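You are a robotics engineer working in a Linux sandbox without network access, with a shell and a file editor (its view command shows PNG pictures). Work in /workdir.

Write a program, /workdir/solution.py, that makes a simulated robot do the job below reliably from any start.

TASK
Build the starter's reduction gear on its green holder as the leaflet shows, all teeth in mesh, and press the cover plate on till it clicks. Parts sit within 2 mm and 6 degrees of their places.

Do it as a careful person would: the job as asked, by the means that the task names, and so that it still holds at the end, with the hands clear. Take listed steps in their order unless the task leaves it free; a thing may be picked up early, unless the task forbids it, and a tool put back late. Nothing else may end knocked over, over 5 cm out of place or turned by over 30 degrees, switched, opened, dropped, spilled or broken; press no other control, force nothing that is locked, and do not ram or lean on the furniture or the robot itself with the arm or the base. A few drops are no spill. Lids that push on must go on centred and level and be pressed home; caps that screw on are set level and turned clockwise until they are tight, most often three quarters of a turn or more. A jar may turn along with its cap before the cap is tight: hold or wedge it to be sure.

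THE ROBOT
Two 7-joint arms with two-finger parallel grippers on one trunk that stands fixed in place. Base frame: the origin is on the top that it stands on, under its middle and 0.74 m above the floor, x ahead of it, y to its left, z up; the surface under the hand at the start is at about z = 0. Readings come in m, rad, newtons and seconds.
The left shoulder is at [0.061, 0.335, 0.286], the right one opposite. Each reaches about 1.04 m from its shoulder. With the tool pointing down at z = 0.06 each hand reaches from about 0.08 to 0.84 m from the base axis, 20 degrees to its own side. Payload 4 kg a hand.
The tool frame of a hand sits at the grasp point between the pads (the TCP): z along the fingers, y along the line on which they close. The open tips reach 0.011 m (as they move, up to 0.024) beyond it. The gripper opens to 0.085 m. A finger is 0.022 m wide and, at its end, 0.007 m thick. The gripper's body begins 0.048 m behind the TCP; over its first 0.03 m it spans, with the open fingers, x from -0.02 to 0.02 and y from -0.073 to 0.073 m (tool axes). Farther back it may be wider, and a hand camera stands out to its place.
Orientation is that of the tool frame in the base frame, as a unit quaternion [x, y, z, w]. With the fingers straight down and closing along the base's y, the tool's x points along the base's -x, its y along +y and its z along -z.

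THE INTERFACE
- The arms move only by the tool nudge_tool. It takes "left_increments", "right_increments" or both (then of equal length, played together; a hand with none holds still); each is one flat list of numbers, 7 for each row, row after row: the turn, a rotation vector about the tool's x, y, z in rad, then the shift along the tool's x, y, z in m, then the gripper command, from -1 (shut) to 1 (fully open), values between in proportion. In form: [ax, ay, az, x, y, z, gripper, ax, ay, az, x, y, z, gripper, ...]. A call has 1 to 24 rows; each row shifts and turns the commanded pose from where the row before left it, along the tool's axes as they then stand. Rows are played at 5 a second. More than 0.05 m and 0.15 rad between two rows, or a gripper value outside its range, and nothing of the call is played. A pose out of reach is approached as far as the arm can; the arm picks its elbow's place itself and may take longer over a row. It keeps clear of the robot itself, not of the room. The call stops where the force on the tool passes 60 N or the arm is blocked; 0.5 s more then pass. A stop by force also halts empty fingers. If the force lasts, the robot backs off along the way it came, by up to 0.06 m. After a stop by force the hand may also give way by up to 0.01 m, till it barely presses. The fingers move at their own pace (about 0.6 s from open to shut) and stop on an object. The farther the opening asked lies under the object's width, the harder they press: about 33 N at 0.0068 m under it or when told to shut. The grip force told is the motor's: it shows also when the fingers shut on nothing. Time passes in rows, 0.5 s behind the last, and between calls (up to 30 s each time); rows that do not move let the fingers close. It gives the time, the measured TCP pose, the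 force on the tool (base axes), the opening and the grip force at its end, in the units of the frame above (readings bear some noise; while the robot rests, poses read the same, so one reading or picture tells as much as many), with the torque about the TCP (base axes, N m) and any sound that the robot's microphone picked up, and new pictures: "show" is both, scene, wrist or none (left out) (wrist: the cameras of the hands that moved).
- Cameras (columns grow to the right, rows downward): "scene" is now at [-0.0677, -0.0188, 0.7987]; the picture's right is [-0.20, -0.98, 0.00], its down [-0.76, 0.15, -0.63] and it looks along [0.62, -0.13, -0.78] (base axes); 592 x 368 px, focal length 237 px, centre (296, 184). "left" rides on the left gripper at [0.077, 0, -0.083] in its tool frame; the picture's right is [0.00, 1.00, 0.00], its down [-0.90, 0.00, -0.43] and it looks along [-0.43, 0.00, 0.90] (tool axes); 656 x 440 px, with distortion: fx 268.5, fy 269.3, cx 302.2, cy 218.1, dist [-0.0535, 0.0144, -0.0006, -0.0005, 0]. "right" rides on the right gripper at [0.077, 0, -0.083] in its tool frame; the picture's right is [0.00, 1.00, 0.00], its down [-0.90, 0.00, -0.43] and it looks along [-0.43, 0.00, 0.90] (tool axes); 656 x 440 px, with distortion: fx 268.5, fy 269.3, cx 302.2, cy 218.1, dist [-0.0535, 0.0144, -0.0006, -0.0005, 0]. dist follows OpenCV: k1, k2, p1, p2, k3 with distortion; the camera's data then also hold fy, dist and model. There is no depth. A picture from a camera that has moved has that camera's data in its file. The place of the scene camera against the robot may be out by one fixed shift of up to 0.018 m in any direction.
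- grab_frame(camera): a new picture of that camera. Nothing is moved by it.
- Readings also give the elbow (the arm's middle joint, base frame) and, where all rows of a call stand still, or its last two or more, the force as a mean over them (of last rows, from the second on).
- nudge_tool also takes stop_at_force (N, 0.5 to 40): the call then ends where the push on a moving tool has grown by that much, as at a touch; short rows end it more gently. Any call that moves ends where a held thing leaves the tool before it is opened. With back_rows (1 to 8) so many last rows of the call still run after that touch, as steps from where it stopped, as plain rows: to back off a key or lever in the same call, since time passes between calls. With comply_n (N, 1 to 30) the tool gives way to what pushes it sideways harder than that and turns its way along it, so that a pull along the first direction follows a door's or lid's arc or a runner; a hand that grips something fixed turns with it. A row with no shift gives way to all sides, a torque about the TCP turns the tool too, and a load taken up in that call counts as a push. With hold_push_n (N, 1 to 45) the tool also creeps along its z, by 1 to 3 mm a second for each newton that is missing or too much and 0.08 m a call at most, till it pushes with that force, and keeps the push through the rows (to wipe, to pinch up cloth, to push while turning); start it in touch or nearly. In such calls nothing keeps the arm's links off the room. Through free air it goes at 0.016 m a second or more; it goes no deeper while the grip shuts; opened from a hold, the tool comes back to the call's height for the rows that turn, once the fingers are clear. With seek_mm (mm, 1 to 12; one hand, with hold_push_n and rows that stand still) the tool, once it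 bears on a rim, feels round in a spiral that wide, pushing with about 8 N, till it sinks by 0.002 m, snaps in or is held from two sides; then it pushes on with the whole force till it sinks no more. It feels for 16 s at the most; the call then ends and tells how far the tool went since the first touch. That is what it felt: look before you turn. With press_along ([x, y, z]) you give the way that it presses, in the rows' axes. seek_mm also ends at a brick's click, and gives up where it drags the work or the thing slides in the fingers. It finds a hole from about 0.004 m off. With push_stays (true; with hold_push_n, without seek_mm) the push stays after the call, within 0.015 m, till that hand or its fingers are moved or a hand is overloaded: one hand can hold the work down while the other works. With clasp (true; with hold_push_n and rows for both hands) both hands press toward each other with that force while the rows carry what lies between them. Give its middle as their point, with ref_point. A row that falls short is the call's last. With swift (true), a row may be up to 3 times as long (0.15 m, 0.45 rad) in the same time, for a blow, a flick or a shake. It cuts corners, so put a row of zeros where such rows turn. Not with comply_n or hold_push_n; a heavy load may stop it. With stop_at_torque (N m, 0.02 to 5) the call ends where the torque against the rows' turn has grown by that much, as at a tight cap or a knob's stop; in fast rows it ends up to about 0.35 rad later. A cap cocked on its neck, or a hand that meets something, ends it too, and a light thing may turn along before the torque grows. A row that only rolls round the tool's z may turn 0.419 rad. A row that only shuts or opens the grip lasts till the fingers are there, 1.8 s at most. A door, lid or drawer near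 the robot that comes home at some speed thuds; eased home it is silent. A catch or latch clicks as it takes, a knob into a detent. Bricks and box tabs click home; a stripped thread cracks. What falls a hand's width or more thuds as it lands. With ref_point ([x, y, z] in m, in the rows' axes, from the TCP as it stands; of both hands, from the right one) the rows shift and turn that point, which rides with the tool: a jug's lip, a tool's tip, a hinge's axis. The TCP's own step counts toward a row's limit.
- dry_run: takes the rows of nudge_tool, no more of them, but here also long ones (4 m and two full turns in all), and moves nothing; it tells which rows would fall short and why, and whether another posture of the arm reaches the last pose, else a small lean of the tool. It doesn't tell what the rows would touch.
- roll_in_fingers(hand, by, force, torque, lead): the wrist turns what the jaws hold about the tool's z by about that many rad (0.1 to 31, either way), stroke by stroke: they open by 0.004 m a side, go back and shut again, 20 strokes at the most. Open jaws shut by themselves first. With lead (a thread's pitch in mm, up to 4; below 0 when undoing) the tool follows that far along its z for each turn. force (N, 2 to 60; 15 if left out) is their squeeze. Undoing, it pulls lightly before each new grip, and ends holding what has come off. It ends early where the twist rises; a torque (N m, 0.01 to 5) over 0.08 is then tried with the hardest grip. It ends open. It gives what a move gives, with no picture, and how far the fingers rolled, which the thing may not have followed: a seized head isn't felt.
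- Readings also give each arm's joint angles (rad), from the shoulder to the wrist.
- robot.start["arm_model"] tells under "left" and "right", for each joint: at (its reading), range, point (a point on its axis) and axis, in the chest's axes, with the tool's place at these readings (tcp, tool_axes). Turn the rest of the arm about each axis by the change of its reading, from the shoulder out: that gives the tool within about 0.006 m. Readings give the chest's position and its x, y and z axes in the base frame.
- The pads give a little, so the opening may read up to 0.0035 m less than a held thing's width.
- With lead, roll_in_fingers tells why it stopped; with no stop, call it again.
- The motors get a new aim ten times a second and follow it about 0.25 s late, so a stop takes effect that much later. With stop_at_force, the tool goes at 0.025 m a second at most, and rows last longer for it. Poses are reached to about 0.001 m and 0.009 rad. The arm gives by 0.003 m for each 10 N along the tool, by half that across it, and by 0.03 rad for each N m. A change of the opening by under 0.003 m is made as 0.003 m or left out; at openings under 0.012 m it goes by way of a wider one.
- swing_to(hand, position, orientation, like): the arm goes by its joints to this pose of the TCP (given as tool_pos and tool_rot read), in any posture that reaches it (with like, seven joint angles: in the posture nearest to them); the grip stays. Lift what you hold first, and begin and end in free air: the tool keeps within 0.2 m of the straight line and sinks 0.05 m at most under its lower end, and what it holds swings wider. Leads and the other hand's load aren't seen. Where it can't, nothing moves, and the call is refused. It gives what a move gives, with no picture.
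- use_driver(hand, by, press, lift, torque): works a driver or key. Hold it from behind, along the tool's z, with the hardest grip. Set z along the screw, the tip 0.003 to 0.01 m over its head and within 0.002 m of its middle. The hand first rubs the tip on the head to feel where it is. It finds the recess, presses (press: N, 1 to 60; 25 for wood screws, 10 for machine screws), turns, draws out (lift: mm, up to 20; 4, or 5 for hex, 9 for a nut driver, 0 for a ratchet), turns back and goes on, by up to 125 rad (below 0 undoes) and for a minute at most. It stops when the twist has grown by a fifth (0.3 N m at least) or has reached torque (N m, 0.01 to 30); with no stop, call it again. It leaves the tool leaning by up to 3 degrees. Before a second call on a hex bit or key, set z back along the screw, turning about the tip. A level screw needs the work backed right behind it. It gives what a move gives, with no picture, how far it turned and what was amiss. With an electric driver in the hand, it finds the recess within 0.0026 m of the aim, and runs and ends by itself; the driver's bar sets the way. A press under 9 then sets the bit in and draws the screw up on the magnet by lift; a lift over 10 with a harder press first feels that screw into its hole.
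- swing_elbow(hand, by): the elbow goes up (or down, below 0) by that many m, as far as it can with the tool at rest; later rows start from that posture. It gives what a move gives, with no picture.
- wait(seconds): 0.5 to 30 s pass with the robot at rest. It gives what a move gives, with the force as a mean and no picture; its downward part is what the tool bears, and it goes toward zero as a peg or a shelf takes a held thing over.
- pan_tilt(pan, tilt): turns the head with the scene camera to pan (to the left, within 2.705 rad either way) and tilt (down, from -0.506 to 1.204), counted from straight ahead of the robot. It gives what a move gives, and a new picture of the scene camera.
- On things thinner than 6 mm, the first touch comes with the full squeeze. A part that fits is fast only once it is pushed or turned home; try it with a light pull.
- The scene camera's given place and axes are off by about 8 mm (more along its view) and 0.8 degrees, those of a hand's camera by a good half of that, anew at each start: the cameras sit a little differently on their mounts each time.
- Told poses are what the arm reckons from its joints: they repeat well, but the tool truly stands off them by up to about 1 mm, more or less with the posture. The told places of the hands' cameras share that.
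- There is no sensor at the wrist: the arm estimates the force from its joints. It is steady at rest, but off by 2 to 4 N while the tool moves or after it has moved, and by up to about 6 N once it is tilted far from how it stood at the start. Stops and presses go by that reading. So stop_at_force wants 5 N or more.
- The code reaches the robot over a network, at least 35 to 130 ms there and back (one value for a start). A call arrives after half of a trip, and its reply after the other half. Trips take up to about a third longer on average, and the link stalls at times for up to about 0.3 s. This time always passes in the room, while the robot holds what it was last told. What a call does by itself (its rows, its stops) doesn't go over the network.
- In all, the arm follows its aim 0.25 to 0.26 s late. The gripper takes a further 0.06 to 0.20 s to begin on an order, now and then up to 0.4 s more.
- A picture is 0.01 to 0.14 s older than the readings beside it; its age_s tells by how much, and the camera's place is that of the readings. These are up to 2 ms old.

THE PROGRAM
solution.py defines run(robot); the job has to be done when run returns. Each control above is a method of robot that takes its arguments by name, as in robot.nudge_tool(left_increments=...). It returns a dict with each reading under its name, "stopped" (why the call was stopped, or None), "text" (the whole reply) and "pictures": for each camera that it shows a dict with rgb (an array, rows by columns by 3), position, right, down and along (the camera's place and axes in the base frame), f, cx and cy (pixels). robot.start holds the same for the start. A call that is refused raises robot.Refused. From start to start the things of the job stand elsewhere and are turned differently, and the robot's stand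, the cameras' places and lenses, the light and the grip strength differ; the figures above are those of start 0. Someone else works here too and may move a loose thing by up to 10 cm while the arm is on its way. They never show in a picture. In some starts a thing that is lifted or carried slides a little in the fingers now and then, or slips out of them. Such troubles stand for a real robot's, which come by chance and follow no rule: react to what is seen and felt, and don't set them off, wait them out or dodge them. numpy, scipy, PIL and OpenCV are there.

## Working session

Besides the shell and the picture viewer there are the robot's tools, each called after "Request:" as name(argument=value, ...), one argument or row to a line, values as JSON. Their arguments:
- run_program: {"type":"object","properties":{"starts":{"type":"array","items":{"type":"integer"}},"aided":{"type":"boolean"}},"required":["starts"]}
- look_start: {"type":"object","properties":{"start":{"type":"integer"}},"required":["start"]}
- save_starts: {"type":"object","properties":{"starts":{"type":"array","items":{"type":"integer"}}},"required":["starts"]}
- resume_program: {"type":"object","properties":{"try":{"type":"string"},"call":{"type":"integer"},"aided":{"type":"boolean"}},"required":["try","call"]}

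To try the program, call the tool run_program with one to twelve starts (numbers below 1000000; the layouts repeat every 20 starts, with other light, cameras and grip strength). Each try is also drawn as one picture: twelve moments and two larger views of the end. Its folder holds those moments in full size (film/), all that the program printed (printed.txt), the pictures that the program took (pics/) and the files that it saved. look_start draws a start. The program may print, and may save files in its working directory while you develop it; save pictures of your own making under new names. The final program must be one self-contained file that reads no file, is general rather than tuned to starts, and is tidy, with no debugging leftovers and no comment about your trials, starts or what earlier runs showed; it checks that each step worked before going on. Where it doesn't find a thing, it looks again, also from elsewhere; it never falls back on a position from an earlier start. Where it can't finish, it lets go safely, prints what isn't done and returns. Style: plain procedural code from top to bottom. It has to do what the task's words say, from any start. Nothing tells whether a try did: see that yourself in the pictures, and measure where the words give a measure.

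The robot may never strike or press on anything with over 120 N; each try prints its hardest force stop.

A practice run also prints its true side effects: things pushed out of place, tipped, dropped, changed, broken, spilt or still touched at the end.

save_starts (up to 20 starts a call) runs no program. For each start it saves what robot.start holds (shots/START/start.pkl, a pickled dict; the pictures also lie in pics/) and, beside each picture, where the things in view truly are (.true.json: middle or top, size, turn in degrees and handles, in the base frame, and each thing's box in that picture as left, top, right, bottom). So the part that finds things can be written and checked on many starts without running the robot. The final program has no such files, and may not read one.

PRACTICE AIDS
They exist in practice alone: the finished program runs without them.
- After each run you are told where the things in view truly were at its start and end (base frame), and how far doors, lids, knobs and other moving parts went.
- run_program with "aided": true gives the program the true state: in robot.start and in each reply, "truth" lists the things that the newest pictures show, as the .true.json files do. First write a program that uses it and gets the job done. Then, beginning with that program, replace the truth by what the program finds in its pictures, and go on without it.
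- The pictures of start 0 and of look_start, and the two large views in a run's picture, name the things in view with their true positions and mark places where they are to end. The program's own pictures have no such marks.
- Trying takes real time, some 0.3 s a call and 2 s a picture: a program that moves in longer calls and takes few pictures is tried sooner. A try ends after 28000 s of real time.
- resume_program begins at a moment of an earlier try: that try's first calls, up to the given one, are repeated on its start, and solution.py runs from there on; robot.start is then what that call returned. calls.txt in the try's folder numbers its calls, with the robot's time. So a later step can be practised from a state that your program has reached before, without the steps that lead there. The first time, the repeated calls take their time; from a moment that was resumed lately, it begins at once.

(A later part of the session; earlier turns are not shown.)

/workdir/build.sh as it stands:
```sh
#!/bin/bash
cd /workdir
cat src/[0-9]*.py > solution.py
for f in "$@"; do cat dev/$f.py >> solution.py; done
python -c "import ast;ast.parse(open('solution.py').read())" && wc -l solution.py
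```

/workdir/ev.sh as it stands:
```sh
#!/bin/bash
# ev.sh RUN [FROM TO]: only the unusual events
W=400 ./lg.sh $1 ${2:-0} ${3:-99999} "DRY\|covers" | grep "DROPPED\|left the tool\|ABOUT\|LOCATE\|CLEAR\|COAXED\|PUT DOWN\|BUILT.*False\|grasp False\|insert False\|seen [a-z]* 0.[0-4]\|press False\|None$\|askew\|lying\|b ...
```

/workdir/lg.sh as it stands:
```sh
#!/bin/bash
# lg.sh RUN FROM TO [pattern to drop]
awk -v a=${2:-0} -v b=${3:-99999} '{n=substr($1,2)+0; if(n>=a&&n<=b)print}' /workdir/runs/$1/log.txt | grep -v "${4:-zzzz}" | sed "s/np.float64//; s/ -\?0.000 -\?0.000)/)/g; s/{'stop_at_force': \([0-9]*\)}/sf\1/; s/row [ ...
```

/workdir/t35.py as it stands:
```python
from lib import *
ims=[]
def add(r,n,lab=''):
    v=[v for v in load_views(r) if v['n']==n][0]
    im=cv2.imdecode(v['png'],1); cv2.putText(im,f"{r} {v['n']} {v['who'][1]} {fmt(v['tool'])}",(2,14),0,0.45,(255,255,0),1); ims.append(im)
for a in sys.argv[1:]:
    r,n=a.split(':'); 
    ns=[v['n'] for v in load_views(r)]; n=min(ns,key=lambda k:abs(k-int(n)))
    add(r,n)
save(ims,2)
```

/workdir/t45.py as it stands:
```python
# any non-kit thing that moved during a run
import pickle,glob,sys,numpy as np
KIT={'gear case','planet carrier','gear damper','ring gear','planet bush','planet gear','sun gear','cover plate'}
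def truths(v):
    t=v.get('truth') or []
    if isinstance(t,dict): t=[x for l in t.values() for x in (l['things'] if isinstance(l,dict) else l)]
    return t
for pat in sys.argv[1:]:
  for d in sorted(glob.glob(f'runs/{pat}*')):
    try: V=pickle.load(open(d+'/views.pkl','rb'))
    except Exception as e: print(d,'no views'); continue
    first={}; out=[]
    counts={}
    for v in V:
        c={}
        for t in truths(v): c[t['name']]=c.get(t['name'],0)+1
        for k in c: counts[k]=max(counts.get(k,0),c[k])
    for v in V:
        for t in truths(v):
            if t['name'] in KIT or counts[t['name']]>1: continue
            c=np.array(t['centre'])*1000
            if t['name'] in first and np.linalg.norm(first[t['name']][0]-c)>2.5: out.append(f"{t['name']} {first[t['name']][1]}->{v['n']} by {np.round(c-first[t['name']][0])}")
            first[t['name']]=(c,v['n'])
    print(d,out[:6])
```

Request:
run_program(
  starts=[103,212,213,214,215,216,217,218,219,201,205,208],
  aided=true,
)

```text
start 103: the program ran to its end; ended at 933 s after 567 calls; force stops 0; side effects: none; picture: runs/045_start103/film.png
truly, at the start (base frame, m): gear case middle [0.263, 0.201, 0.022], turned -47.0 degrees; planet carrier middle [0.485, 0.06, 0.04], turned 80.0 degrees; ring gear middle [0.28, 0.367, 0.007], turned -83.0 degrees; sun gear middle [0.473, 0.227, 0.08], turned -82.0 degrees; gear damper middle [0.185, -0.299, 0.007], turned -122.0 degrees; planet bush middle [0.17, 0.016, 0.006], turned -134.0 degrees; planet gear middle [0.263, -0.073, 0.006], turned 106.0 degrees; gear damper middle [0.266, -0.167, 0.007], turned 96.0 degrees; planet bush middle [0.432, 0.096, 0.006], turned 92.0 degrees; planet gear middle [0.382, 0.107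, 0.006], turned 179.0 degrees; planet bush middle [0.474, -0.09, 0.006], turned -41.0 degrees; planet gear middle [0.26, 0.021, 0.006], turned -136.0 degrees; cover plate middle [0.397, -0.195, 0.007], turned 132.0 degrees; wooden shaft block middle [0.467, 0.266, 0.032], turned -82.0 degrees; gear leaflet middle [0.632, 0.041, 0.133], turned -90.0 degrees; end cover middle [0.462, 0.485, 0.024], turned -100.0 degrees
truly, at the end (base frame, m): gear case middle [0.364, 0.01, 0.07], turned -90.0 degrees; planet carrier middle [0.357, 0.01, 0.051], turned 69.0 degrees; ring gear middle [0.352, 0.01, 0.085], turned -90.0 degrees; sun gear middle [0.357, 0.01, 0.094], turned -87.0 degrees; gear damper middle [0.378, 0.048, 0.085], turned -121.0 degrees; gear damper middle [0.378, -0.027, 0.085], turned 120.0 degrees; gear damper middle [0.313, 0.011, 0.085], turned 180.0 degrees; cover plate middle [0.357, 0.01, 0.099], turned 129.0 degrees; bearing sleeve middle [0.277, 0.675, 0.005], turned -90.0 degrees; large bearing middle [0.347, 0.675, 0.006], turned -90.0 degrees; small bearing middle [0.352, 0.61, 0.004], turned -90.0 degrees; brush box middle [0.35, 0.538, 0.01], turned -75.0 degrees; terminal bush middle [0.297, 0.49, 0.012], turned -90.0 degrees; orange t-shirt middle [0.342, -0.895, 0.002], its own corners (two of the hem, then the upper outer ends) [[0.103, -1.269, 0.002], [0.6, -1.256, 0.002], [0.699, -0.703, 0.001], [-0.025, -0.722, 0.001]], the middle of its top edge [0.333, -0.582, 0.002], 100% lying open; blue regulator middle [0.352, 0.47, 0.01], turned -102.0 degrees; small rectifier middle [0.464, 0.627, 0.01], turned -80.0 degrees
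The gear is built and its cover has clicked on.

start 212: the program ran to its end; ended at 1256 s after 488 calls; force stops 0; side effects: none; picture: runs/045_start212/film.png
truly, at the start (base frame, m): gear case middle [0.11, -0.013, 0.022], turned -178.0 degrees; planet carrier middle [0.058, 0.128, 0.04], turned 115.0 degrees; ring gear middle [0.215, 0.251, 0.007], turned -40.0 degrees; sun gear middle [0.383, 0.193, 0.08], turned -91.0 degrees; planet bush middle [0.378, -0.046, 0.006], turned -119.0 degrees; planet gear middle [0.33, 0.07, 0.006], turned -26.0 degrees; gear damper middle [0.33, -0.287, 0.007], turned 136.0 degrees; planet bush middle [0.161, -0.141, 0.006], turned -15.0 degrees; planet gear middle [0.161, -0.213, 0.006], turned 0.0 degrees; gear damper middle [0.231, -0.283, 0.007], turned 48.0 degrees; planet bush middle [0.292, -0.341, 0.006], turned 128.0 degrees; planet gear middle [0.17, -0.347, 0.006], turned 44.0 degrees; cover plate middle [0.309, -0.187, 0.007], turned -53.0 degrees; gear leaflet middle [0.531, 0.029, 0.133], turned -89.0 degrees; wooden shaft block middle [0.384, 0.232, 0.032], turned -91.0 degrees
truly, at the end (base frame, m): gear case middle [0.222, 0.038, 0.026], turned -34.0 degrees; planet carrier middle [0.058, 0.128, 0.04], turned 115.0 degrees; ring gear middle [0.215, 0.251, 0.007], turned -40.0 degrees; sun gear middle [0.383, 0.193, 0.08], turned -91.0 degrees; planet gear middle [0.33, 0.07, 0.006], turned -26.0 degrees; planet gear middle [0.161, -0.213, 0.006], turned 0.0 degrees; planet gear middle [0.17, -0.347, 0.006], turned 44.0 degrees; cover plate middle [0.309, -0.187, 0.007], turned -53.0 degrees; bearing sleeve middle [0.177, 0.625, 0.005], turned -90.0 degrees; large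 bearing middle [0.247, 0.625, 0.006], turned -90.0 degrees; housing nut middle [0.192, 0.57, 0.006], turned -90.0 degrees; housing nut middle [0.145, 0.565, 0.006], turned -90.0 degrees; small bearing middle [0.252, 0.56, 0.004], turned -90.0 degrees; housing nut middle [0.197, 0.525, 0.006], turned -90.0 degrees; housing nut middle [0.149, 0.52, 0.006], turned -90.0 degrees; brush box middle [0.25, 0.488, 0.01], turned -75.0 degrees
Not done. Still to be built in: case, carrier, damper, damper, damper, ring, bush, bush, bush, planet, planet, planet, sun, cover.

start 213: the program ran to its end; ended at 1551 s after 797 calls; force stops 0; side effects: none; picture: runs/045_start213/film.png
truly, at the start (base frame, m): gear case middle [0.267, 0.236, 0.022], turned 81.0 degrees; planet carrier middle [0.454, 0.155, 0.04], turned 43.0 degrees; ring gear middle [0.325, 0.406, 0.007], turned 162.0 degrees; sun gear middle [0.454, 0.251, 0.08], turned -85.0 degrees; gear damper middle [0.42, -0.025, 0.007], turned -1.0 degrees; planet bush middle [0.192, -0.097, 0.006], turned 125.0 degrees; planet gear middle [0.2, 0.075, 0.006], turned -14.0 degrees; planet bush middle [0.468, 0.067, 0.006], turned -153.0 degrees; planet gear middle [0.444, -0.134, 0.006], turned 81.0 degrees; gear damper middle [0.37, -0.291, 0.007], turned 64.0 degrees; planet bush middle [0.326, -0.064, 0.006], turned 85.0 degrees; planet gear middle [0.388, -0.074, 0.006], turned -111.0 degrees; cover plate middle [0.249, -0.273, 0.007], turned 84.0 degrees; wooden shaft block middle [0.45, 0.29, 0.032], turned -85.0 degrees; gear leaflet middle [0.631, 0.06, 0.133], turned -90.0 degrees; blue regulator middle [0.352, 0.521, 0.01], turned -102.0 degrees
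truly, at the end (base frame, m): gear case middle [0.364, 0.06, 0.07], turned -90.0 degrees; planet carrier middle [0.357, 0.06, 0.051], turned 8.0 degrees; ring gear middle [0.36, 0.065, 0.085], turned 151.0 degrees; sun gear middle [0.357, 0.06, 0.094], turned -179.0 degrees; gear damper middle [0.378, 0.097, 0.085], turned 61.0 degrees; gear damper middle [0.379, 0.023, 0.085], turned 120.0 degrees; gear damper middle [0.314, 0.06, 0.085], turned -179.0 degrees; cover plate middle [0.357, 0.06, 0.099], turned 79.0 degrees; bearing sleeve middle [0.277, 0.725, 0.005], turned -90.0 degrees; terminal nut middle [0.247, 0.555, 0.005], turned -90.0 degrees; large bearing middle [0.347, 0.725, 0.006], turned -90.0 degrees; small bearing middle [0.352, 0.66, 0.004], turned -90.0 degrees; terminal bush middle [0.297, 0.54, 0.012], turned -90.0 degrees; brush box middle [0.35, 0.588, 0.01], turned -75.0 degrees; terminal cap middle [0.257, 0.5, 0.008], turned -90.0 degrees; orange t-shirt middle [0.342, -0.845, 0.002], its own corners (two of the hem, then the upper outer ends) [[0.103, -1.218, 0.002], [0.6, -1.205, 0.002], [0.699, -0.653, 0.001], [-0.025, -0.672, 0.001]], the middle of its top edge [0.334, -0.531, 0.002], 100% lying open
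The gear is built and its cover has clicked on.

start 214: the program ran to its end; ended at 1533 s after 814 calls; force stops 0; side effects: none; picture: runs/045_start214/film.png
truly, at the start (base frame, m): gear case middle [0.365, 0.177, 0.022], turned -81.0 degrees; planet carrier middle [0.299, 0.065, 0.04], turned -138.0 degrees; ring gear middle [0.387, 0.34, 0.007], turned -145.0 degrees; sun gear middle [0.486, 0.157, 0.08], turned -87.0 degrees; gear damper middle [0.498, -0.069, 0.007], turned 88.0 degrees; planet gear middle [0.226, -0.048, 0.006], turned 102.0 degrees; gear damper middle [0.265, -0.162, 0.007], turned 173.0 degrees; planet gear middle [0.447, -0.18, 0.006], turned 138.0 degrees; gear damper middle [0.239, -0.011, 0.007], turned -112.0 degrees; planet gear middle [0.226, -0.187, 0.006], turned -144.0 degrees; cover plate middle [0.436, -0.285, 0.007], turned 163.0 degrees; wooden shaft block middle [0.483, 0.196, 0.032], turned -87.0 degrees; gear leaflet middle [0.631, 0.01, 0.133], turned -90.0 degrees; end cover middle [0.462, 0.485, 0.024], turned -100.0 degrees; blue regulator middle [0.352, 0.471, 0.01], turned -102.0 degrees; terminal cap middle [0.257, 0.45, 0.008], turned -90.0 degrees
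truly, at the end (base frame, m): gear case middle [0.364, 0.01, 0.07], turned -90.0 degrees; planet carrier middle [0.358, 0.01, 0.051], turned -129.0 degrees; ring gear middle [0.36, 0.015, 0.085], turned 150.0 degrees; sun gear middle [0.358, 0.01, 0.094], turned -80.0 degrees; gear damper middle [0.379, 0.048, 0.085], turned 60.0 degrees; planet bush middle [0.372, -0.001, 0.083], turned 34.0 degrees; planet gear middle [0.372, -0.002, 0.083], turned 115.0 degrees; gear damper middle [0.379, -0.027, 0.085], turned 120.0 degrees; planet bush middle [0.361, 0.029, 0.083], turned -120.0 degrees; planet gear middle [0.34, 0.004, 0.083], turned 98.0 degrees; gear damper middle [0.315, 0.01, 0.085], turned 0.0 degrees; planet bush middle [0.34, 0.004, 0.083], turned -10.0 degrees; planet gear middle [0.361, 0.029, 0.083], turned -142.0 degrees; cover plate middle [0.357, 0.01, 0.099], turned 166.0 degrees; bearing sleeve middle [0.277, 0.675, 0.005], turned -90.0 degrees; large bearing middle [0.347, 0.675, 0.006], turned -90.0 degrees
The gear is built and its cover has clicked on.

start 215: the program ran to its end; ended at 2417 s after 1189 calls; force stops 0; side effects: none; picture: runs/045_start215/film.png
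truly, at the start (base frame, m): gear case middle [0.22, 0.168, 0.022], turned 146.0 degrees; planet carrier middle [0.457, 0.267, 0.041], turned -132.0 degrees; ring gear middle [0.284, 0.354, 0.007], turned -15.0 degrees; sun gear middle [0.416, 0.2, 0.08], turned -91.0 degrees; gear damper middle [0.356, 0.177, 0.007], turned -133.0 degrees; planet gear middle [0.218, -0.152, 0.006], turned -10.0 degrees; gear damper middle [0.401, -0.056, 0.007], turned -163.0 degrees; planet bush middle [0.421, -0.115, 0.006], turned 102.0 degrees; planet gear middle [0.52, -0.234, 0.006], turned 109.0 degrees; gear damper middle [0.317, -0.145, 0.007], turned 17.0 degrees; planet bush middle [0.462, 0.044, 0.006], turned -117.0 degrees; planet gear middle [0.335, -0.21, 0.006], turned 113.0 degrees; cover plate middle [0.418, -0.194, 0.007], turned -98.0 degrees; wooden shaft block middle [0.416, 0.239, 0.032], turned -91.0 degrees; gear leaflet middle [0.622, 0.076, 0.133], turned -90.0 degrees
truly, at the end (base frame, m): gear case middle [0.364, 0.061, 0.07], turned -91.0 degrees; planet carrier middle [0.357, 0.061, 0.051], turned -107.0 degrees; ring gear middle [0.359, 0.056, 0.085], turned 29.0 degrees; sun gear middle [0.357, 0.06, 0.094], turned -173.0 degrees; gear damper middle [0.378, 0.023, 0.085], turned -61.0 degrees; planet bush middle [0.343, 0.048, 0.083], turned -51.0 degrees; planet gear middle [0.375, 0.055, 0.083], turned -21.0 degrees; gear damper middle [0.314, 0.061, 0.085], turned 179.0 degrees; planet gear middle [0.343, 0.048, 0.083], turned 116.0 degrees; planet bush middle [0.375, 0.055, 0.083], turned -115.0 degrees; planet gear middle [0.353, 0.079, 0.083], turned 118.0 degrees; cover plate middle [0.357, 0.061, 0.099], turned 2.0 degrees;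 bearing sleeve middle [0.277, 0.725, 0.005], turned -90.0 degrees; large bearing middle [0.347, 0.725, 0.006], turned -90.0 degrees; small bearing middle [0.352, 0.66, 0.004], turned -90.0 degrees; terminal bush middle [0.297, 0.54, 0.012], turned -90.0 degrees
The gear is built and its cover has clicked on.

start 216: the program ran to its end; ended at 1479 s after 727 calls; force stops 0; side effects: none; picture: runs/045_start216/film.png
truly, at the start (base frame, m): gear case middle [0.216, 0.182, 0.022], turned -152.0 degrees; planet carrier middle [0.448, 0.259, 0.04], turned -76.0 degrees; ring gear middle [0.224, 0.016, 0.007], turned 167.0 degrees; sun gear middle [0.353, 0.154, 0.08], turned -88.0 degrees; gear damper middle [0.282, -0.114, 0.007], turned 127.0 degrees; planet bush middle [0.476, -0.371, 0.006], turned -18.0 degrees; planet gear middle [0.459, 0.105, 0.006], turned -94.0 degrees; gear damper middle [0.316, -0.317, 0.007], turned 83.0 degrees; planet bush middle [0.26, -0.15, 0.006], turned -98.0 degrees; planet gear middle [0.22, -0.158, 0.006], turned 155.0 degrees; gear damper middle [0.499, -0.025, 0.007], turned -72.0 degrees; planet gear middle [0.503, 0.049, 0.006], turned 39.0 degrees; cover plate middle [0.394, -0.166, 0.007], turned -90.0 degrees; wooden shaft block middle [0.351, 0.194, 0.032], turned -88.0 degrees; gear leaflet middle [0.631, -0.04, 0.133], turned -90.0 degrees; end cover middle [0.462, 0.435, 0.024], turned -100.0 degrees
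truly, at the end (base frame, m): gear case middle [0.364, -0.04, 0.07], turned -89.0 degrees; planet carrier middle [0.357, -0.04, 0.051], turned -70.0 degrees; ring gear middle [0.224, 0.016, 0.007], turned 167.0 degrees; sun gear middle [0.351, 0.163, 0.08], turned -93.0 degrees; planet gear middle [0.459, 0.105, 0.006], turned -94.0 degrees; planet gear middle [0.22, -0.158, 0.006], turned 155.0 degrees; cover plate middle [0.394, -0.166, 0.007], turned -90.0 degrees; bearing sleeve middle [0.277, 0.625, 0.005], turned -90.0 degrees; large bearing middle [0.347, 0.625, 0.006], turned -90.0 degrees; small bearing middle [0.352, 0.56, 0.004], turned -90.0 degrees; brush box middle [0.35, 0.488, 0.01], turned -75.0 degrees; drive end housing middle [0.297, 0.977, 0.05], turned -82.0 degrees; terminal bush middle [0.297, 0.44, 0.012], turned -90.0 degrees; orange t-shirt middle [0.342, -0.945, 0.002], its own corners (two of the hem, then the upper outer ends) [[0.103, -1.318, 0.002], [0.6, -1.305, 0.002], [0.699, -0.753, 0.001], [-0.025, -0.772, 0.001]], the middle of its top edge [0.334, -0.631, 0.002], 100% lying open; small rectifier middle [0.464, 0.577, 0.01], turned -80.0 degrees; blue regulator middle [0.352, 0.421, 0.01], turned -102.0 degrees
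Not done. Still to be built in: damper, ring, bush, bush, bush, planet, planet, planet, sun, cover.

start 217: the program ran to its end; ended at 1023 s after 844 calls; force stops 0; side effects: none; picture: runs/045_start217/film.png
truly, at the start (base frame, m): gear case middle [0.296, 0.196, 0.022], turned -54.0 degrees; planet carrier middle [0.292, 0.113, 0.018], turned -122.0 degrees; ring gear middle [0.191, 0.044, 0.007], turned -8.0 degrees; sun gear middle [0.425, 0.262, 0.08], turned -100.0 degrees; gear damper middle [0.215, -0.072, 0.007], turned 158.0 degrees; planet bush middle [0.301, -0.337, 0.006], turned -143.0 degrees; planet gear middle [0.445, -0.184, 0.006], turned 22.0 degrees; gear damper middle [0.426, -0.234, 0.007], turned 41.0 degrees; planet bush middle [0.348, -0.097, 0.006], turned 18.0 degrees; planet gear middle [0.356, -0.162, 0.006], turned -149.0 degrees; gear damper middle [0.296, -0.165, 0.007], turned -137.0 degrees; planet bush middle [0.249, -0.069, 0.006], turned -19.0 degrees; planet gear middle [0.216, -0.282, 0.006], turned 75.0 degrees; cover plate middle [0.155, -0.195, 0.007], turned -20.0 degrees; gear leaflet middle [0.631, 0.01, 0.133], turned -90.0 degrees; wooden shaft block middle [0.432, 0.301, 0.032], turned -100.0 degrees
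truly, at the end (base frame, m): gear case middle [0.364, 0.01, 0.07], turned -90.0 degrees; planet carrier middle [0.202, 0.209, 0.018], turned 155.0 degrees; ring gear middle [0.191, 0.044, 0.007], turned -8.0 degrees; sun gear middle [0.426, 0.263, 0.08], turned -100.0 degrees; planet gear middle [0.445, -0.184, 0.006], turned 22.0 degrees; planet gear middle [0.356, -0.162, 0.006], turned -149.0 degrees; planet gear middle [0.216, -0.282, 0.006], turned 75.0 degrees; cover plate middle [0.155, -0.195, 0.007], turned -20.0 degrees; bearing sleeve middle [0.277, 0.675, 0.005], turned -90.0 degrees; housing nut middle [0.245, 0.615, 0.006], turned -90.0 degrees; housing nut middle [0.292, 0.62, 0.006], turned -90.0 degrees; housing nut middle [0.249, 0.57, 0.006], turned -90.0 degrees; large bearing middle [0.347, 0.675, 0.006], turned -90.0 degrees; housing nut middle [0.297, 0.575, 0.006], turned -90.0 degrees; small bearing middle [0.352, 0.61, 0.004], turned -90.0 degrees; terminal nut middle [0.247, 0.505, 0.005], turned -90.0 degrees
Not done. Still to be built in: carrier, damper, damper, damper, ring, bush, bush, bush, planet, planet, planet, sun, cover.

start 218: the program ran to its end; ended at 1225 s after 657 calls; force stops 0; side effects: none; picture: runs/045_start218/film.png
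truly, at the start (base frame, m): gear case middle [0.404, 0.206, 0.022], turned 167.0 degrees; planet carrier middle [0.34, 0.434, 0.04], turned 177.0 degrees; ring gear middle [0.613, 0.242, 0.007], turned 40.0 degrees; sun gear middle [0.498, 0.1, 0.08], turned -127.0 degrees; gear damper middle [0.248, 0.208, 0.007], turned -83.0 degrees; planet gear middle [0.292, -0.078, 0.006], turned -142.0 degrees; planet gear middle [0.226, -0.104, 0.006], turned 180.0 degrees; planet gear middle [0.406, -0.003, 0.006], turned -55.0 degrees; cover plate middle [-0.025, 0.182, 0.007], turned -122.0 degrees; gear leaflet middle [0.487, -0.119, 0.133], turned -134.0 degrees; wooden shaft block middle [0.522, 0.132, 0.032], turned -127.0 degrees; terminal cap middle [0.535, 0.455, 0.008], turned -135.0 degrees; blue regulator middle [0.617, 0.402, 0.01], turned -147.0 degrees; terminal bush middle [0.592, 0.455, 0.012], turned -135.0 degrees; end cover middle [0.705, 0.334, 0.024], turned -145.0 degrees; terminal nut middle [0.567, 0.501, 0.005], turned -135.0 degrees
truly, at the end (base frame, m): gear case middle [0.3, 0.068, 0.07], turned -135.0 degrees; planet carrier middle [0.295, 0.073, 0.051], turned 166.0 degrees; ring gear middle [0.294, 0.068, 0.085], turned -15.0 degrees; sun gear middle [0.295, 0.073, 0.094], turned -138.0 degrees; gear damper middle [0.284, 0.031, 0.085], turned -105.0 degrees; planet bush middle [0.29, 0.055, 0.083], turned -132.0 degrees; planet gear middle [0.313, 0.078, 0.083], turned -133.0 degrees; gear damper middle [0.337, 0.084, 0.085], turned -165.0 degrees; planet bush middle [0.282, 0.086, 0.083], turned 5.0 degrees; planet gear middle [0.282, 0.086, 0.083], turned -174.0 degrees; gear damper middle [0.265, 0.103, 0.085], turned -45.0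 degrees; planet bush middle [0.313, 0.078, 0.083], turned -12.0 degrees; planet gear middle [0.29, 0.055, 0.083], turned -54.0 degrees; cover plate middle [0.295, 0.073, 0.099], turned -128.0 degrees; terminal cap middle [0.535, 0.455, 0.008], turned -135.0 degrees; terminal nut middle [0.567, 0.501, 0.005], turned -135.0 degrees
The gear is built and its cover has clicked on.

start 219: the program ran to its end; ended at 1058 s after 629 calls; force stops 0; side effects: none; picture: runs/045_start219/film.png
truly, at the start (base frame, m): gear case middle [0.242, 0.164, 0.022], turned -30.0 degrees; planet carrier middle [0.467, 0.132, 0.04], turned 39.0 degrees; ring gear middle [0.265, 0.312, 0.007], turned 15.0 degrees; sun gear middle [0.444, 0.221, 0.08], turned -84.0 degrees; gear damper middle [0.386, 0.12, 0.007], turned 160.0 degrees; planet bush middle [0.382, -0.319, 0.006], turned 104.0 degrees; planet gear middle [0.267, -0.081, 0.006], turned 101.0 degrees; gear damper middle [0.316, -0.104, 0.007], turned -140.0 degrees; planet bush middle [0.474, -0.042, 0.006], turned -114.0 degrees; planet gear middle [0.108, -0.034, 0.006], turned -121.0 degrees; gear damper middle [0.395, -0.217, 0.007], turned 127.0 degrees; planet bush middle [0.309, -0.152, 0.006], turned -74.0 degrees; planet gear middle [0.215, -0.021, 0.006], turned 68.0 degrees; cover plate middle [0.43, -0.128, 0.007], turned 146.0 degrees; gear leaflet middle [0.631, 0.01, 0.133], turned -90.0 degrees; wooden shaft block middle [0.439, 0.261, 0.032], turned -84.0 degrees
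truly, at the end (base frame, m): gear case middle [0.364, 0.01, 0.07], turned -90.0 degrees; planet carrier middle [0.357, 0.009, 0.051], turned 46.0 degrees; ring gear middle [0.36, 0.005, 0.085], turned 30.0 degrees; sun gear middle [0.357, 0.009, 0.094], turned -86.0 degrees; gear damper middle [0.314, 0.009, 0.085], turned -180.0 degrees; gear damper middle [0.378, 0.047, 0.085], turned -119.0 degrees; gear damper middle [0.379, -0.028, 0.085], turned 120.0 degrees; cover plate middle [0.357, 0.01, 0.099], turned 145.0 degrees; bearing sleeve middle [0.277, 0.675, 0.005], turned -90.0 degrees; large bearing middle [0.347, 0.675, 0.006], turned -90.0 degrees; small bearing middle [0.352, 0.61, 0.004], turned -90.0 degrees; terminal nut middle [0.247, 0.505, 0.005], turned -90.0 degrees; brush box middle [0.35, 0.538, 0.01], turned -75.0 degrees; terminal bush middle [0.297, 0.49, 0.012], turned -90.0 degrees; orange t-shirt middle [0.342, -0.895, 0.002], its own corners (two of the hem, then the upper outer ends) [[0.103, -1.268, 0.002], [0.6, -1.255, 0.002], [0.699, -0.703, 0.001], [-0.025, -0.722, 0.001]], the middle of its top edge [0.334, -0.581, 0.002], 100% lying open; terminal cap middle [0.257, 0.45, 0.008], turned -90.0 degrees
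The gear is built and its cover has clicked on.

start 201: the program ran to its end; ended at 1472 s after 638 calls; force stops 0; side effects: none; picture: runs/045_start201/film.png
truly, at the start (base frame, m): gear case middle [0.18, 0.183, 0.022], turned 150.0 degrees; planet carrier middle [0.212, -0.004, 0.04], turned 59.0 degrees; ring gear middle [0.321, 0.269, 0.007], turned -98.0 degrees; sun gear middle [0.462, 0.16, 0.08], turned -91.0 degrees; gear damper middle [0.339, 0.166, 0.007], turned 83.0 degrees; planet bush middle [0.309, 0.092, 0.006], turned 163.0 degrees; planet gear middle [0.227, -0.251, 0.006], turned 38.0 degrees; gear damper middle [0.477, -0.059, 0.007], turned -94.0 degrees; planet bush middle [0.289, -0.289, 0.006], turned 58.0 degrees; planet gear middle [0.356, -0.137, 0.006], turned 19.0 degrees; gear damper middle [0.226, -0.085, 0.007], turned -13.0 degrees; planet bush middle [0.455, -0.231, 0.006], turned 30.0 degrees; planet gear middle [0.311, -0.202, 0.006], turned -24.0 degrees; cover plate middle [0.409, -0.37, 0.007], turned 88.0 degrees; wooden shaft block middle [0.462, 0.2, 0.032], turned -91.0 degrees; gear leaflet middle [0.619, -0.024, 0.133], turned -94.0 degrees
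truly, at the end (base frame, m): gear case middle [0.364, -0.04, 0.07], turned -91.0 degrees; planet carrier middle [0.033, 0.054, 0.037], turned 104.0 degrees; ring gear middle [0.321, 0.269, 0.007], turned -98.0 degrees; sun gear middle [0.462, 0.16, 0.08], turned -91.0 degrees; planet gear middle [0.227, -0.251, 0.006], turned 38.0 degrees; planet gear middle [0.356, -0.137, 0.006], turned 19.0 degrees; planet gear middle [0.311, -0.202, 0.006], turned -24.0 degrees; cover plate middle [0.409, -0.37, 0.007], turned 88.0 degrees; bearing sleeve middle [0.277, 0.625, 0.005], turned -90.0 degrees; housing nut middle [0.245, 0.565, 0.006], turned -90.0 degrees; housing nut middle [0.292, 0.57, 0.006], turned -90.0 degrees; large bearing middle [0.347, 0.625, 0.006], turned -90.0 degrees; housing nut middle [0.249, 0.52, 0.006], turned -90.0 degrees; housing nut middle [0.297, 0.525, 0.006], turned -90.0 degrees; small bearing middle [0.352, 0.56, 0.004], turned -90.0 degrees; terminal nut middle [0.247, 0.455, 0.005], turned -90.0 degrees
Not done. Still to be built in: carrier, damper, damper, damper, ring, bush, bush, bush, planet, planet, planet, sun, cover.

start 205: the program ran to its end; ended at 2161 s after 1037 calls; force stops 0; side effects: none; picture: runs/045_start205/film.png
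truly, at the start (base frame, m): gear case middle [0.198, 0.124, 0.022], turned 0.0 degrees; planet carrier middle [0.333, 0.14, 0.04], turned -177.0 degrees; ring gear middle [0.205, 0.311, 0.007], turned -29.0 degrees; sun gear middle [0.424, 0.183, 0.08], turned -99.0 degrees; gear damper middle [0.226, -0.116, 0.007], turned -77.0 degrees; gear damper middle [0.439, 0.028, 0.007], turned -120.0 degrees; planet bush middle [0.27, -0.117, 0.006], turned 5.0 degrees; planet gear middle [0.395, -0.222, 0.006], turned -58.0 degrees; gear damper middle [0.328, -0.13, 0.007], turned -154.0 degrees; planet bush middle [0.227, -0.228, 0.006], turned 7.0 degrees; planet gear middle [0.315, -0.085, 0.006], turned -19.0 degrees; cover plate middle [0.22, -0.351, 0.007], turned 165.0 degrees; wooden shaft block middle [0.43, 0.223, 0.032], turned -99.0 degrees; gear leaflet middle [0.581, 0.01, 0.133], turned -90.0 degrees; end cover middle [0.412, 0.485, 0.024], turned -100.0 degrees; blue regulator middle [0.302, 0.47, 0.01], turned -102.0 degrees
truly, at the end (base frame, m): gear case middle [0.314, 0.01, 0.07], turned -90.0 degrees; planet carrier middle [0.307, 0.01, 0.051], turned -176.0 degrees; ring gear middle [0.302, 0.01, 0.085], turned -90.0 degrees; planet gear middle [0.308, -0.009, 0.083], turned 13.0 degrees; planet gear middle [0.323, 0.02, 0.083], turned -47.0 degrees; planet gear middle [0.291, 0.018, 0.083], turned -29.0 degrees; cover plate middle [0.22, -0.351, 0.007], turned 165.0 degrees; bearing sleeve middle [0.227, 0.675, 0.005], turned -90.0 degrees; housing nut middle [0.195, 0.615, 0.006], turned -90.0 degrees; housing nut middle [0.242, 0.62, 0.006], turned -90.0 degrees; large bearing middle [0.297, 0.675, 0.006], turned -90.0 degrees; housing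 nut middle [0.199, 0.57, 0.006], turned -90.0 degrees; housing nut middle [0.247, 0.575, 0.006], turned -90.0 degrees; small bearing middle [0.302, 0.61, 0.004], turned -90.0 degrees; terminal nut middle [0.197, 0.505, 0.005], turned -90.0 degrees; brush box middle [0.3, 0.538, 0.01], turned -75.0 degrees
Not done. Still to be built in: sun, cover.

start 208: the program ran to its end; ended at 1790 s after 971 calls; force stops 0; side effects: none; picture: runs/045_start208/film.png
truly, at the start (base frame, m): gear case middle [0.242, 0.154, 0.022], turned -129.0 degrees; planet carrier middle [0.422, 0.016, 0.018], turned -169.0 degrees; ring gear middle [0.177, 0.32, 0.007], turned -126.0 degrees; sun gear middle [0.427, 0.241, 0.08], turned -81.0 degrees; gear damper middle [0.464, -0.296, 0.007], turned 173.0 degrees; planet bush middle [0.399, -0.102, 0.006], turned 150.0 degrees; planet gear middle [0.172, -0.163, 0.006], turned -97.0 degrees; gear damper middle [0.407, 0.087, 0.007], turned 109.0 degrees; planet bush middle [0.243, -0.095, 0.006], turned 74.0 degrees; planet gear middle [0.208, -0.211, 0.006], turned -163.0 degrees; gear damper middle [0.328, -0.353, 0.007], turned -144.0 degrees; planet bush middle [0.382, -0.239, 0.006], turned 155.0 degrees; planet gear middle [0.322, -0.1, 0.006], turned 152.0 degrees; cover plate middle [0.133, -0.069, 0.007], turned -11.0 degrees; gear leaflet middle [0.581, 0.01, 0.133], turned -90.0 degrees; wooden shaft block middle [0.42, 0.28, 0.032], turned -81.0 degrees
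truly, at the end (base frame, m): gear case middle [0.314, 0.01, 0.07], turned -90.0 degrees; sun gear middle [0.307, 0.01, 0.094], turned -94.0 degrees; cover plate middle [0.307, 0.01, 0.099], turned -9.0 degrees; bearing sleeve middle [0.227, 0.675, 0.005], turned -90.0 degrees; large bearing middle [0.297, 0.675, 0.006], turned -90.0 degrees; housing nut middle [0.247, 0.575, 0.006], turned -90.0 degrees; small bearing middle [0.302, 0.61, 0.004], turned -90.0 degrees; brush box middle [0.3, 0.538, 0.01], turned -75.0 degrees; terminal bush middle [0.247, 0.49, 0.012], turned -90.0 degrees; orange t-shirt middle [0.292, -0.895, 0.002], its own corners (two of the hem, then the upper outer ends) [[0.053, -1.268, 0.002], [0.55, -1.255, 0.002], [0.649, -0.703, 0.001], [-0.075, -0.722, 0.001]], the middle of its top edge [0.284, -0.581, 0.002], 100% lying open; terminal cap middle [0.207, 0.45, 0.008], turned -90.0 degrees; small rectifier middle [0.414, 0.627, 0.01], turned -80.0 degrees; blue regulator middle [0.302, 0.471, 0.01], turned -102.0 degrees; end cover middle [0.412, 0.485, 0.024], turned -100.0 degrees; alternator leaflet middle [0.58, 0.825, 0.133], turned -90.0 degrees
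The gear is built and its cover has clicked on.
```

```bash
cd /workdir; ./build.sh >/dev/null; python t45.py 045 2>&1 | tail -15; echo; for s in 103 212; do echo "== $s"; W=150 ./ev.sh 045_start$s | head -50; done; grep -c DROPPED runs/045_*/log.txt
```

```text
runs/045_start103 []
runs/045_start201 []
runs/045_start205 []
runs/045_start208 []
runs/045_start212 []
runs/045_start213 []
runs/045_start214 []
runs/045_start215 []
runs/045_start216 ['wooden shaft block 65->87 by [0. 7. 0.]']
runs/045_start217 []
runs/045_start218 ['housing nut 30->33 by [ 37. -30.   0.]', 'housing nut 35->43 by [-37.  30.   0.]', 'housing nut 43->48 by [ 37. -30.   0.]']
runs/045_start219 []

== 103
[406] play move l (339 16 142 | 1.415) w 15 SLIP
[414] LOCATE planet 0.64 [323.27 -2.15 97.51] tilt 4 TRUE [([0.323, -0.002, 0.098], 0), ([0.371, 0.022, 0.083], 0)]
[415] choose planet-askew (left, (324 -4 121 | 1.885 0.022 0.035), 1, (24.3), np.float64(34.0), deep 5.6)
[426] play move l (166 -236 36 | 1.566 0.081 -0.002) w 15 sf9 the held thing left the tool; the commanded pose is now the 
[430] PUT DOWN [ 166.94 -235.46 14.45]
[434] ABOUT (166 -235 14 | ) planet(381,106)0.50 planet(173,-247)0.89 planet-lying(409,-49)0.53 suspects 
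[440] LOCATE planet 0.17 [374.54 0.92 77.67] tilt 90 TRUE [([0.371, 0.022, 0.083], 0)]
[440] CLEAR False
[445] ABOUT (339 16 142 | 1.415) planet(173,-247)0.89 planet-lying(409,-49)0.53 planet(382,107)0.80 planet(491,256)0.64 suspects 
== 212
[70] play move r (110 -44 168 | -3.112) w 0 SLIP
[76] ABOUT (110 -44 168 | -3.112) case(118,-85)0.92 suspects (474,235)0.42
[90] DROPPED case seat (228 -14 167 | -2.318) w 0.0
[98] LOCATE case 0.31 [217.69 12.87 39.13] tilt 54 TRUE [([0.224, 0.016, 0.04], 53)]
[99] choose case-askew (right, (230 59 57 | -3.836 0.705 0.191), 1, (8.0), np.float64(20.2), deep 10.6)
[115] PUT DOWN [217.59 16.28 41.66]
[120] ABOUT (217 16 41 | ) suspects (474,235)0.42
[126] LOCATE case 0.17 [225.84 4.51 64.29] tilt 74 TRUE [([0.224, 0.015, 0.04], 53)]
[126] CLEAR False
[131] ABOUT (228 -14 167 | -2.318) suspects (474,235)0.42
[144] LOCATE case 0.21 [503.26 245.65 57.98] tilt 89 TRUE []
[189] STOCK False
[195] LOCATE case 0.25 [206.99 10.58 3.97] tilt 78 TRUE [([0.224, 0.015, 0.04], 53)]
[264] STOCK True
[273] LOCATE case 0.44 [218.08 12.07 39.62] tilt 54 TRUE [([0.224, 0.015, 0.04], 53)]
[274] choose case-askew (right, (235 51 67 | -4.332 0.712 -0.184), 1, (8.0), np.float64(21.8), deep 10.8)
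[290] PUT DOWN [218.08 15 42.15]
[295] ABOUT (218 15 42 | ) suspects (376,572)0.31
[304] LOCATE case 0.38 [450.13 626.52 33.84] tilt 86 TRUE []
[368] STOCK True
[376] LOCATE case 0.60 [215.87 12.33 38.46] tilt 54 TRUE [([0.223, 0.015, 0.04], 54)]
[377] choose case-askew (right, (177 6 74 | -0.633 -0.386 -0.268), 1, (8.0), np.float64(20.2), deep 8.7)
[391] PUT DOWN [214.86 15.16 41 ]
[398] ABOUT (214 15 41 | ) suspects (215,18)0.61 (249,727)0.31
[404] LOCATE case 0.61 [214.68 14.47 39.03] tilt 54 TRUE [([0.222, 0.018, 0.04], 54)]
[405] choose case-askew (right, (171 8 68 | -3.826 0.681 0.153), 1, (8.0), np.float64(21.1), deep 8.9)
[420] PUT DOWN [212 17.23 55.63]
[425] ABOUT (212 17 55 | ) case(218,34)0.45 suspects (249,727)0.31
[428] revisit case (217 34 -0 | 0.957) -> None
[434] ABOUT (217 34 -0 | 0.957) suspects (215,42)0.74 (249,727)0.31
[440] LOCATE case 0.59 [216.35 30.84 28.88] tilt 25 TRUE [([0.221, 0.036, 0.026], 25)]
[441] choose case-askew (right, (177 45 60 | -1.532 -0.476 0.016), 1, (8.0), np.float64(19.0), deep 10.3)
[455] PUT DOWN [215.13 33.78 32.63]
[460] ABOUT (215 33 32 | ) suspects (218,44)0.74 (249,727)0.31
[466] LOCATE case 0.54 [215.96 39.02 43.46] tilt 155 TRUE [([0.222, 0.038, 0.026], 25)]
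[470] choose case-askew (left, (207 36 70 | 1.469 -0.954 -0.395), 1, (32.0), np.float64(40.9), deep 10.8)
[478] grasp False w 41 None
[486] LOCATE case 0.35 [234.12 729.92 -11.72] tilt 84 TRUE []
[486] BUILT case False real 3029
runs/045_start103/log.txt:0
runs/045_start201/log.txt:2
runs/045_start205/log.txt:3
runs/045_start208/log.txt:4
runs/045_start212/log.txt:1
runs/045_start213/log.txt:4
runs/045_start214/log.txt:6
runs/045_start215/log.txt:5
runs/045_start216/log.txt:2
runs/045_start217/log.txt:1
runs/045_start218/log.txt:1
runs/045_start219/log.txt:2
```

```bash
cd /workdir && W=200 ./lg.sh 045_start212 84 121 "DRY" ; W=200 ./lg.sh 045_start212 273 292 "DRY"; W=200 ./lg.sh 045_start212 376 392 "DRY";  W=200 ./lg.sh 045_start212 440 456 "DRY"; python t35.py 045_start212:94 045_start212:104 045_start212:270 045_start212:446
```

```text
[84] play move r (130.9 -48.9 56.8 | -3.496 0.002 -0.000) e (0.1 0.1 -0.4 | 0.004 0.002 -0.000) F [-0.3, 0.0, -0.6] w 20.5 sf9  
[87] grasp True w 7.9 (0.0 37.8 -57.1 | 2.318 0.001 -0.001)
[90] DROPPED case seat (228.7 -14.9 167.0 | -2.318 0.002 0.001) w 0.0
[98] gear [0. 0. 0. 0.] pin 0.000
[98] LOCATE case 0.31 [217.69  12.87  39.13] tilt 54 TRUE [([0.224, 0.016, 0.04], 53)]
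[99] choose case-askew (right, (230.5 59.0 57.5 | -3.836 0.705 0.191), 1, (8.0), np.float64(20.2), deep 10.6)
[102] play move r (233.2 61.6 82.1 | -3.831 0.702 0.191) e (0.1 0.2 0.3 | 0.005 -0.003 0.000) F [1.3, -1.1, 0.6] w 20.2 sf12  
[103] play move r (230.6 59.5 58.0 | -3.831 0.702 0.191) e (0.1 0.5 0.5 | 0.005 -0.003 0.000) F [1.6, -1.4, -0.3] w 20.2 sf9  
[106] grasp True w 8.3 (22.2 32.1 -64.9 | -2.253 0.373 0.632)
[108] play move r (230.4 60.2 61.2 | -3.841 0.705 0.192) e (-0.4 1.0 -0.8 | -0.002) F [2.0, -0.9, -2.0] w 8.3 sf9  
[109] play move r (230.9 59.9 57.8 | -3.840 0.706 0.194) e (0.1 0.7 2.8 | -0.002 0.000 0.003) F [2.9, -1.4, 1.4] w 8.3 sf6  TOUCH
[111] play move r (229.5 61.9 60.5 | -3.841 0.705 0.192) e (37.7 -57.8 -77.6 | -0.001 -0.001 -0.002) F [3.4, -1.2, 1.1] w 20.5 {}  
[112] play move r (229.6 61.8 60.4 | -3.840 0.706 0.194) e (37.8 -57.9 -77.7 | 0.000) F [3.4, -1.7, 0.9] w 20.5 {}  
[113] play move r (229.6 61.8 60.4 | -3.840 0.706 0.194) e (37.8 -57.9 -77.7 | 0.000) F [3.3, -1.6, 1.0] w 20.5 {}  
[115] PUT DOWN [217.59  16.28  41.66]
[120] ABOUT (217.6 16.3 41.7 | )   suspects (474,235)0.42
[273] LOCATE case 0.44 [218.08  12.07  39.62] tilt 54 TRUE [([0.224, 0.015, 0.04], 53)]
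[274] choose case-askew (right, (235.6 51.3 67.4 | -4.332 0.712 -0.184), 1, (8.0), np.float64(21.8), deep 10.8)
[279] play move r (232.7 49.7 91.4 | -4.334 0.715 -0.185) e (0.1 0.0 -0.6 | -0.002 0.004 -0.001) F [1.0, -0.5, 0.4] w 22.3 sf12  
[280] play move r (235.4 51.4 67.6 | -4.334 0.715 -0.185) e (-0.2 0.1 0.2 | -0.002 0.004 -0.001) F [0.8, -1.4, 1.3] w 22.3 sf9  
[283] grasp True w 8.3 (21.8 43.3 -64.1 | -1.883 0.421 0.620)
[285] play move r (235.5 51.2 70.3 | -4.330 0.707 -0.183) e (-0.5 0.1 -0.6 | 0.001 -0.002 0.000) F [1.2, -1.6, -0.2] w 8.3 sf9  
[286] play move r (236.1 51.8 67.6 | -4.331 0.709 -0.182) e (0.1 0.7 3.7 | 0.000 -0.000 0.001) F [1.2, -1.0, 1.2] w 8.3 sf6  TOUCH
[290] PUT DOWN [218.08  15.5   42.15]
[376] LOCATE case 0.60 [215.87  12.33  38.46] tilt 54 TRUE [([0.223, 0.015, 0.04], 54)]
[377] choose case-askew (right, (177.9 6.2 74.0 | -0.633 -0.386 -0.268), 1, (8.0), np.float64(20.2), deep 8.7)
[380] play move r (181.9 10.1 96.4 | -0.633 -0.386 -0.266) e (0.2 -0.2 0.5 | -0.001 0.000 0.002) F [1.7, -0.9, 0.3] w 20.5 sf12  
[381] play move r (177.7 5.9 73.6 | -0.633 -0.386 -0.266) e (-0.2 -0.3 -0.4 | -0.001 0.000 0.002) F [1.4, -0.8, 0.1] w 20.5 sf9  
[384] grasp True w 8.3 (-2.9 47.3 -68.3 | 0.717 0.135 0.446)
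[386] play move r (177.7 5.8 77.5 | -0.633 -0.383 -0.272) e (-0.3 -0.4 -0.6 | 0.000 0.002 -0.003) F [1.4, -0.6, -2.1] w 8.3 sf9  
[387] play move r (177.6 5.9 73.7 | -0.633 -0.385 -0.269) e (-0.4 -0.3 2.6 | -0.000 0.001 -0.000) F [1.2, -1.1, -2.5] w 8.3 sf6  TOUCH
[391] PUT DOWN [214.86  15.16  41.3 ]
[440] LOCATE case 0.59 [216.35  30.84  28.88] tilt 25 TRUE [([0.221, 0.036, 0.026], 25)]
[441] choose case-askew (right, (177.4 45.0 60.1 | -1.532 -0.476 0.016), 1, (8.0), np.float64(19.0), deep 10.3)
[444] play move r (176.6 44.9 84.2 | -1.533 -0.480 0.017) e (-0.5 -0.1 -0.2 | -0.001 -0.004 0.001) F [0.8, -1.4, 1.4] w 18.7 sf12  
[445] play move r (177.3 45.0 59.6 | -1.533 -0.480 0.017) e (-0.1 0.0 -0.5 | -0.001 -0.004 0.001) F [1.7, -1.2, 0.0] w 18.7 sf9  
[448] grasp True w 7.9 (-13.9 37.4 -61.0 | 1.536 0.034 0.478)
[450] play move r (177.5 45.0 64.0 | -1.533 -0.480 0.017) e (-0.1 0.2 0.1 | -0.000 -0.002 0.001) F [0.5, 0.2, -2.9] w 7.9 sf9  
[451] play move r (177.7 46.1 60.2 | -1.533 -0.480 0.017) e (0.1 1.3 3.3 | -0.000 -0.002 0.001) F [0.5, 0.1, -3.3] w 7.9 sf6  TOUCH
[455] PUT DOWN [215.13  33.78  32.63]
```

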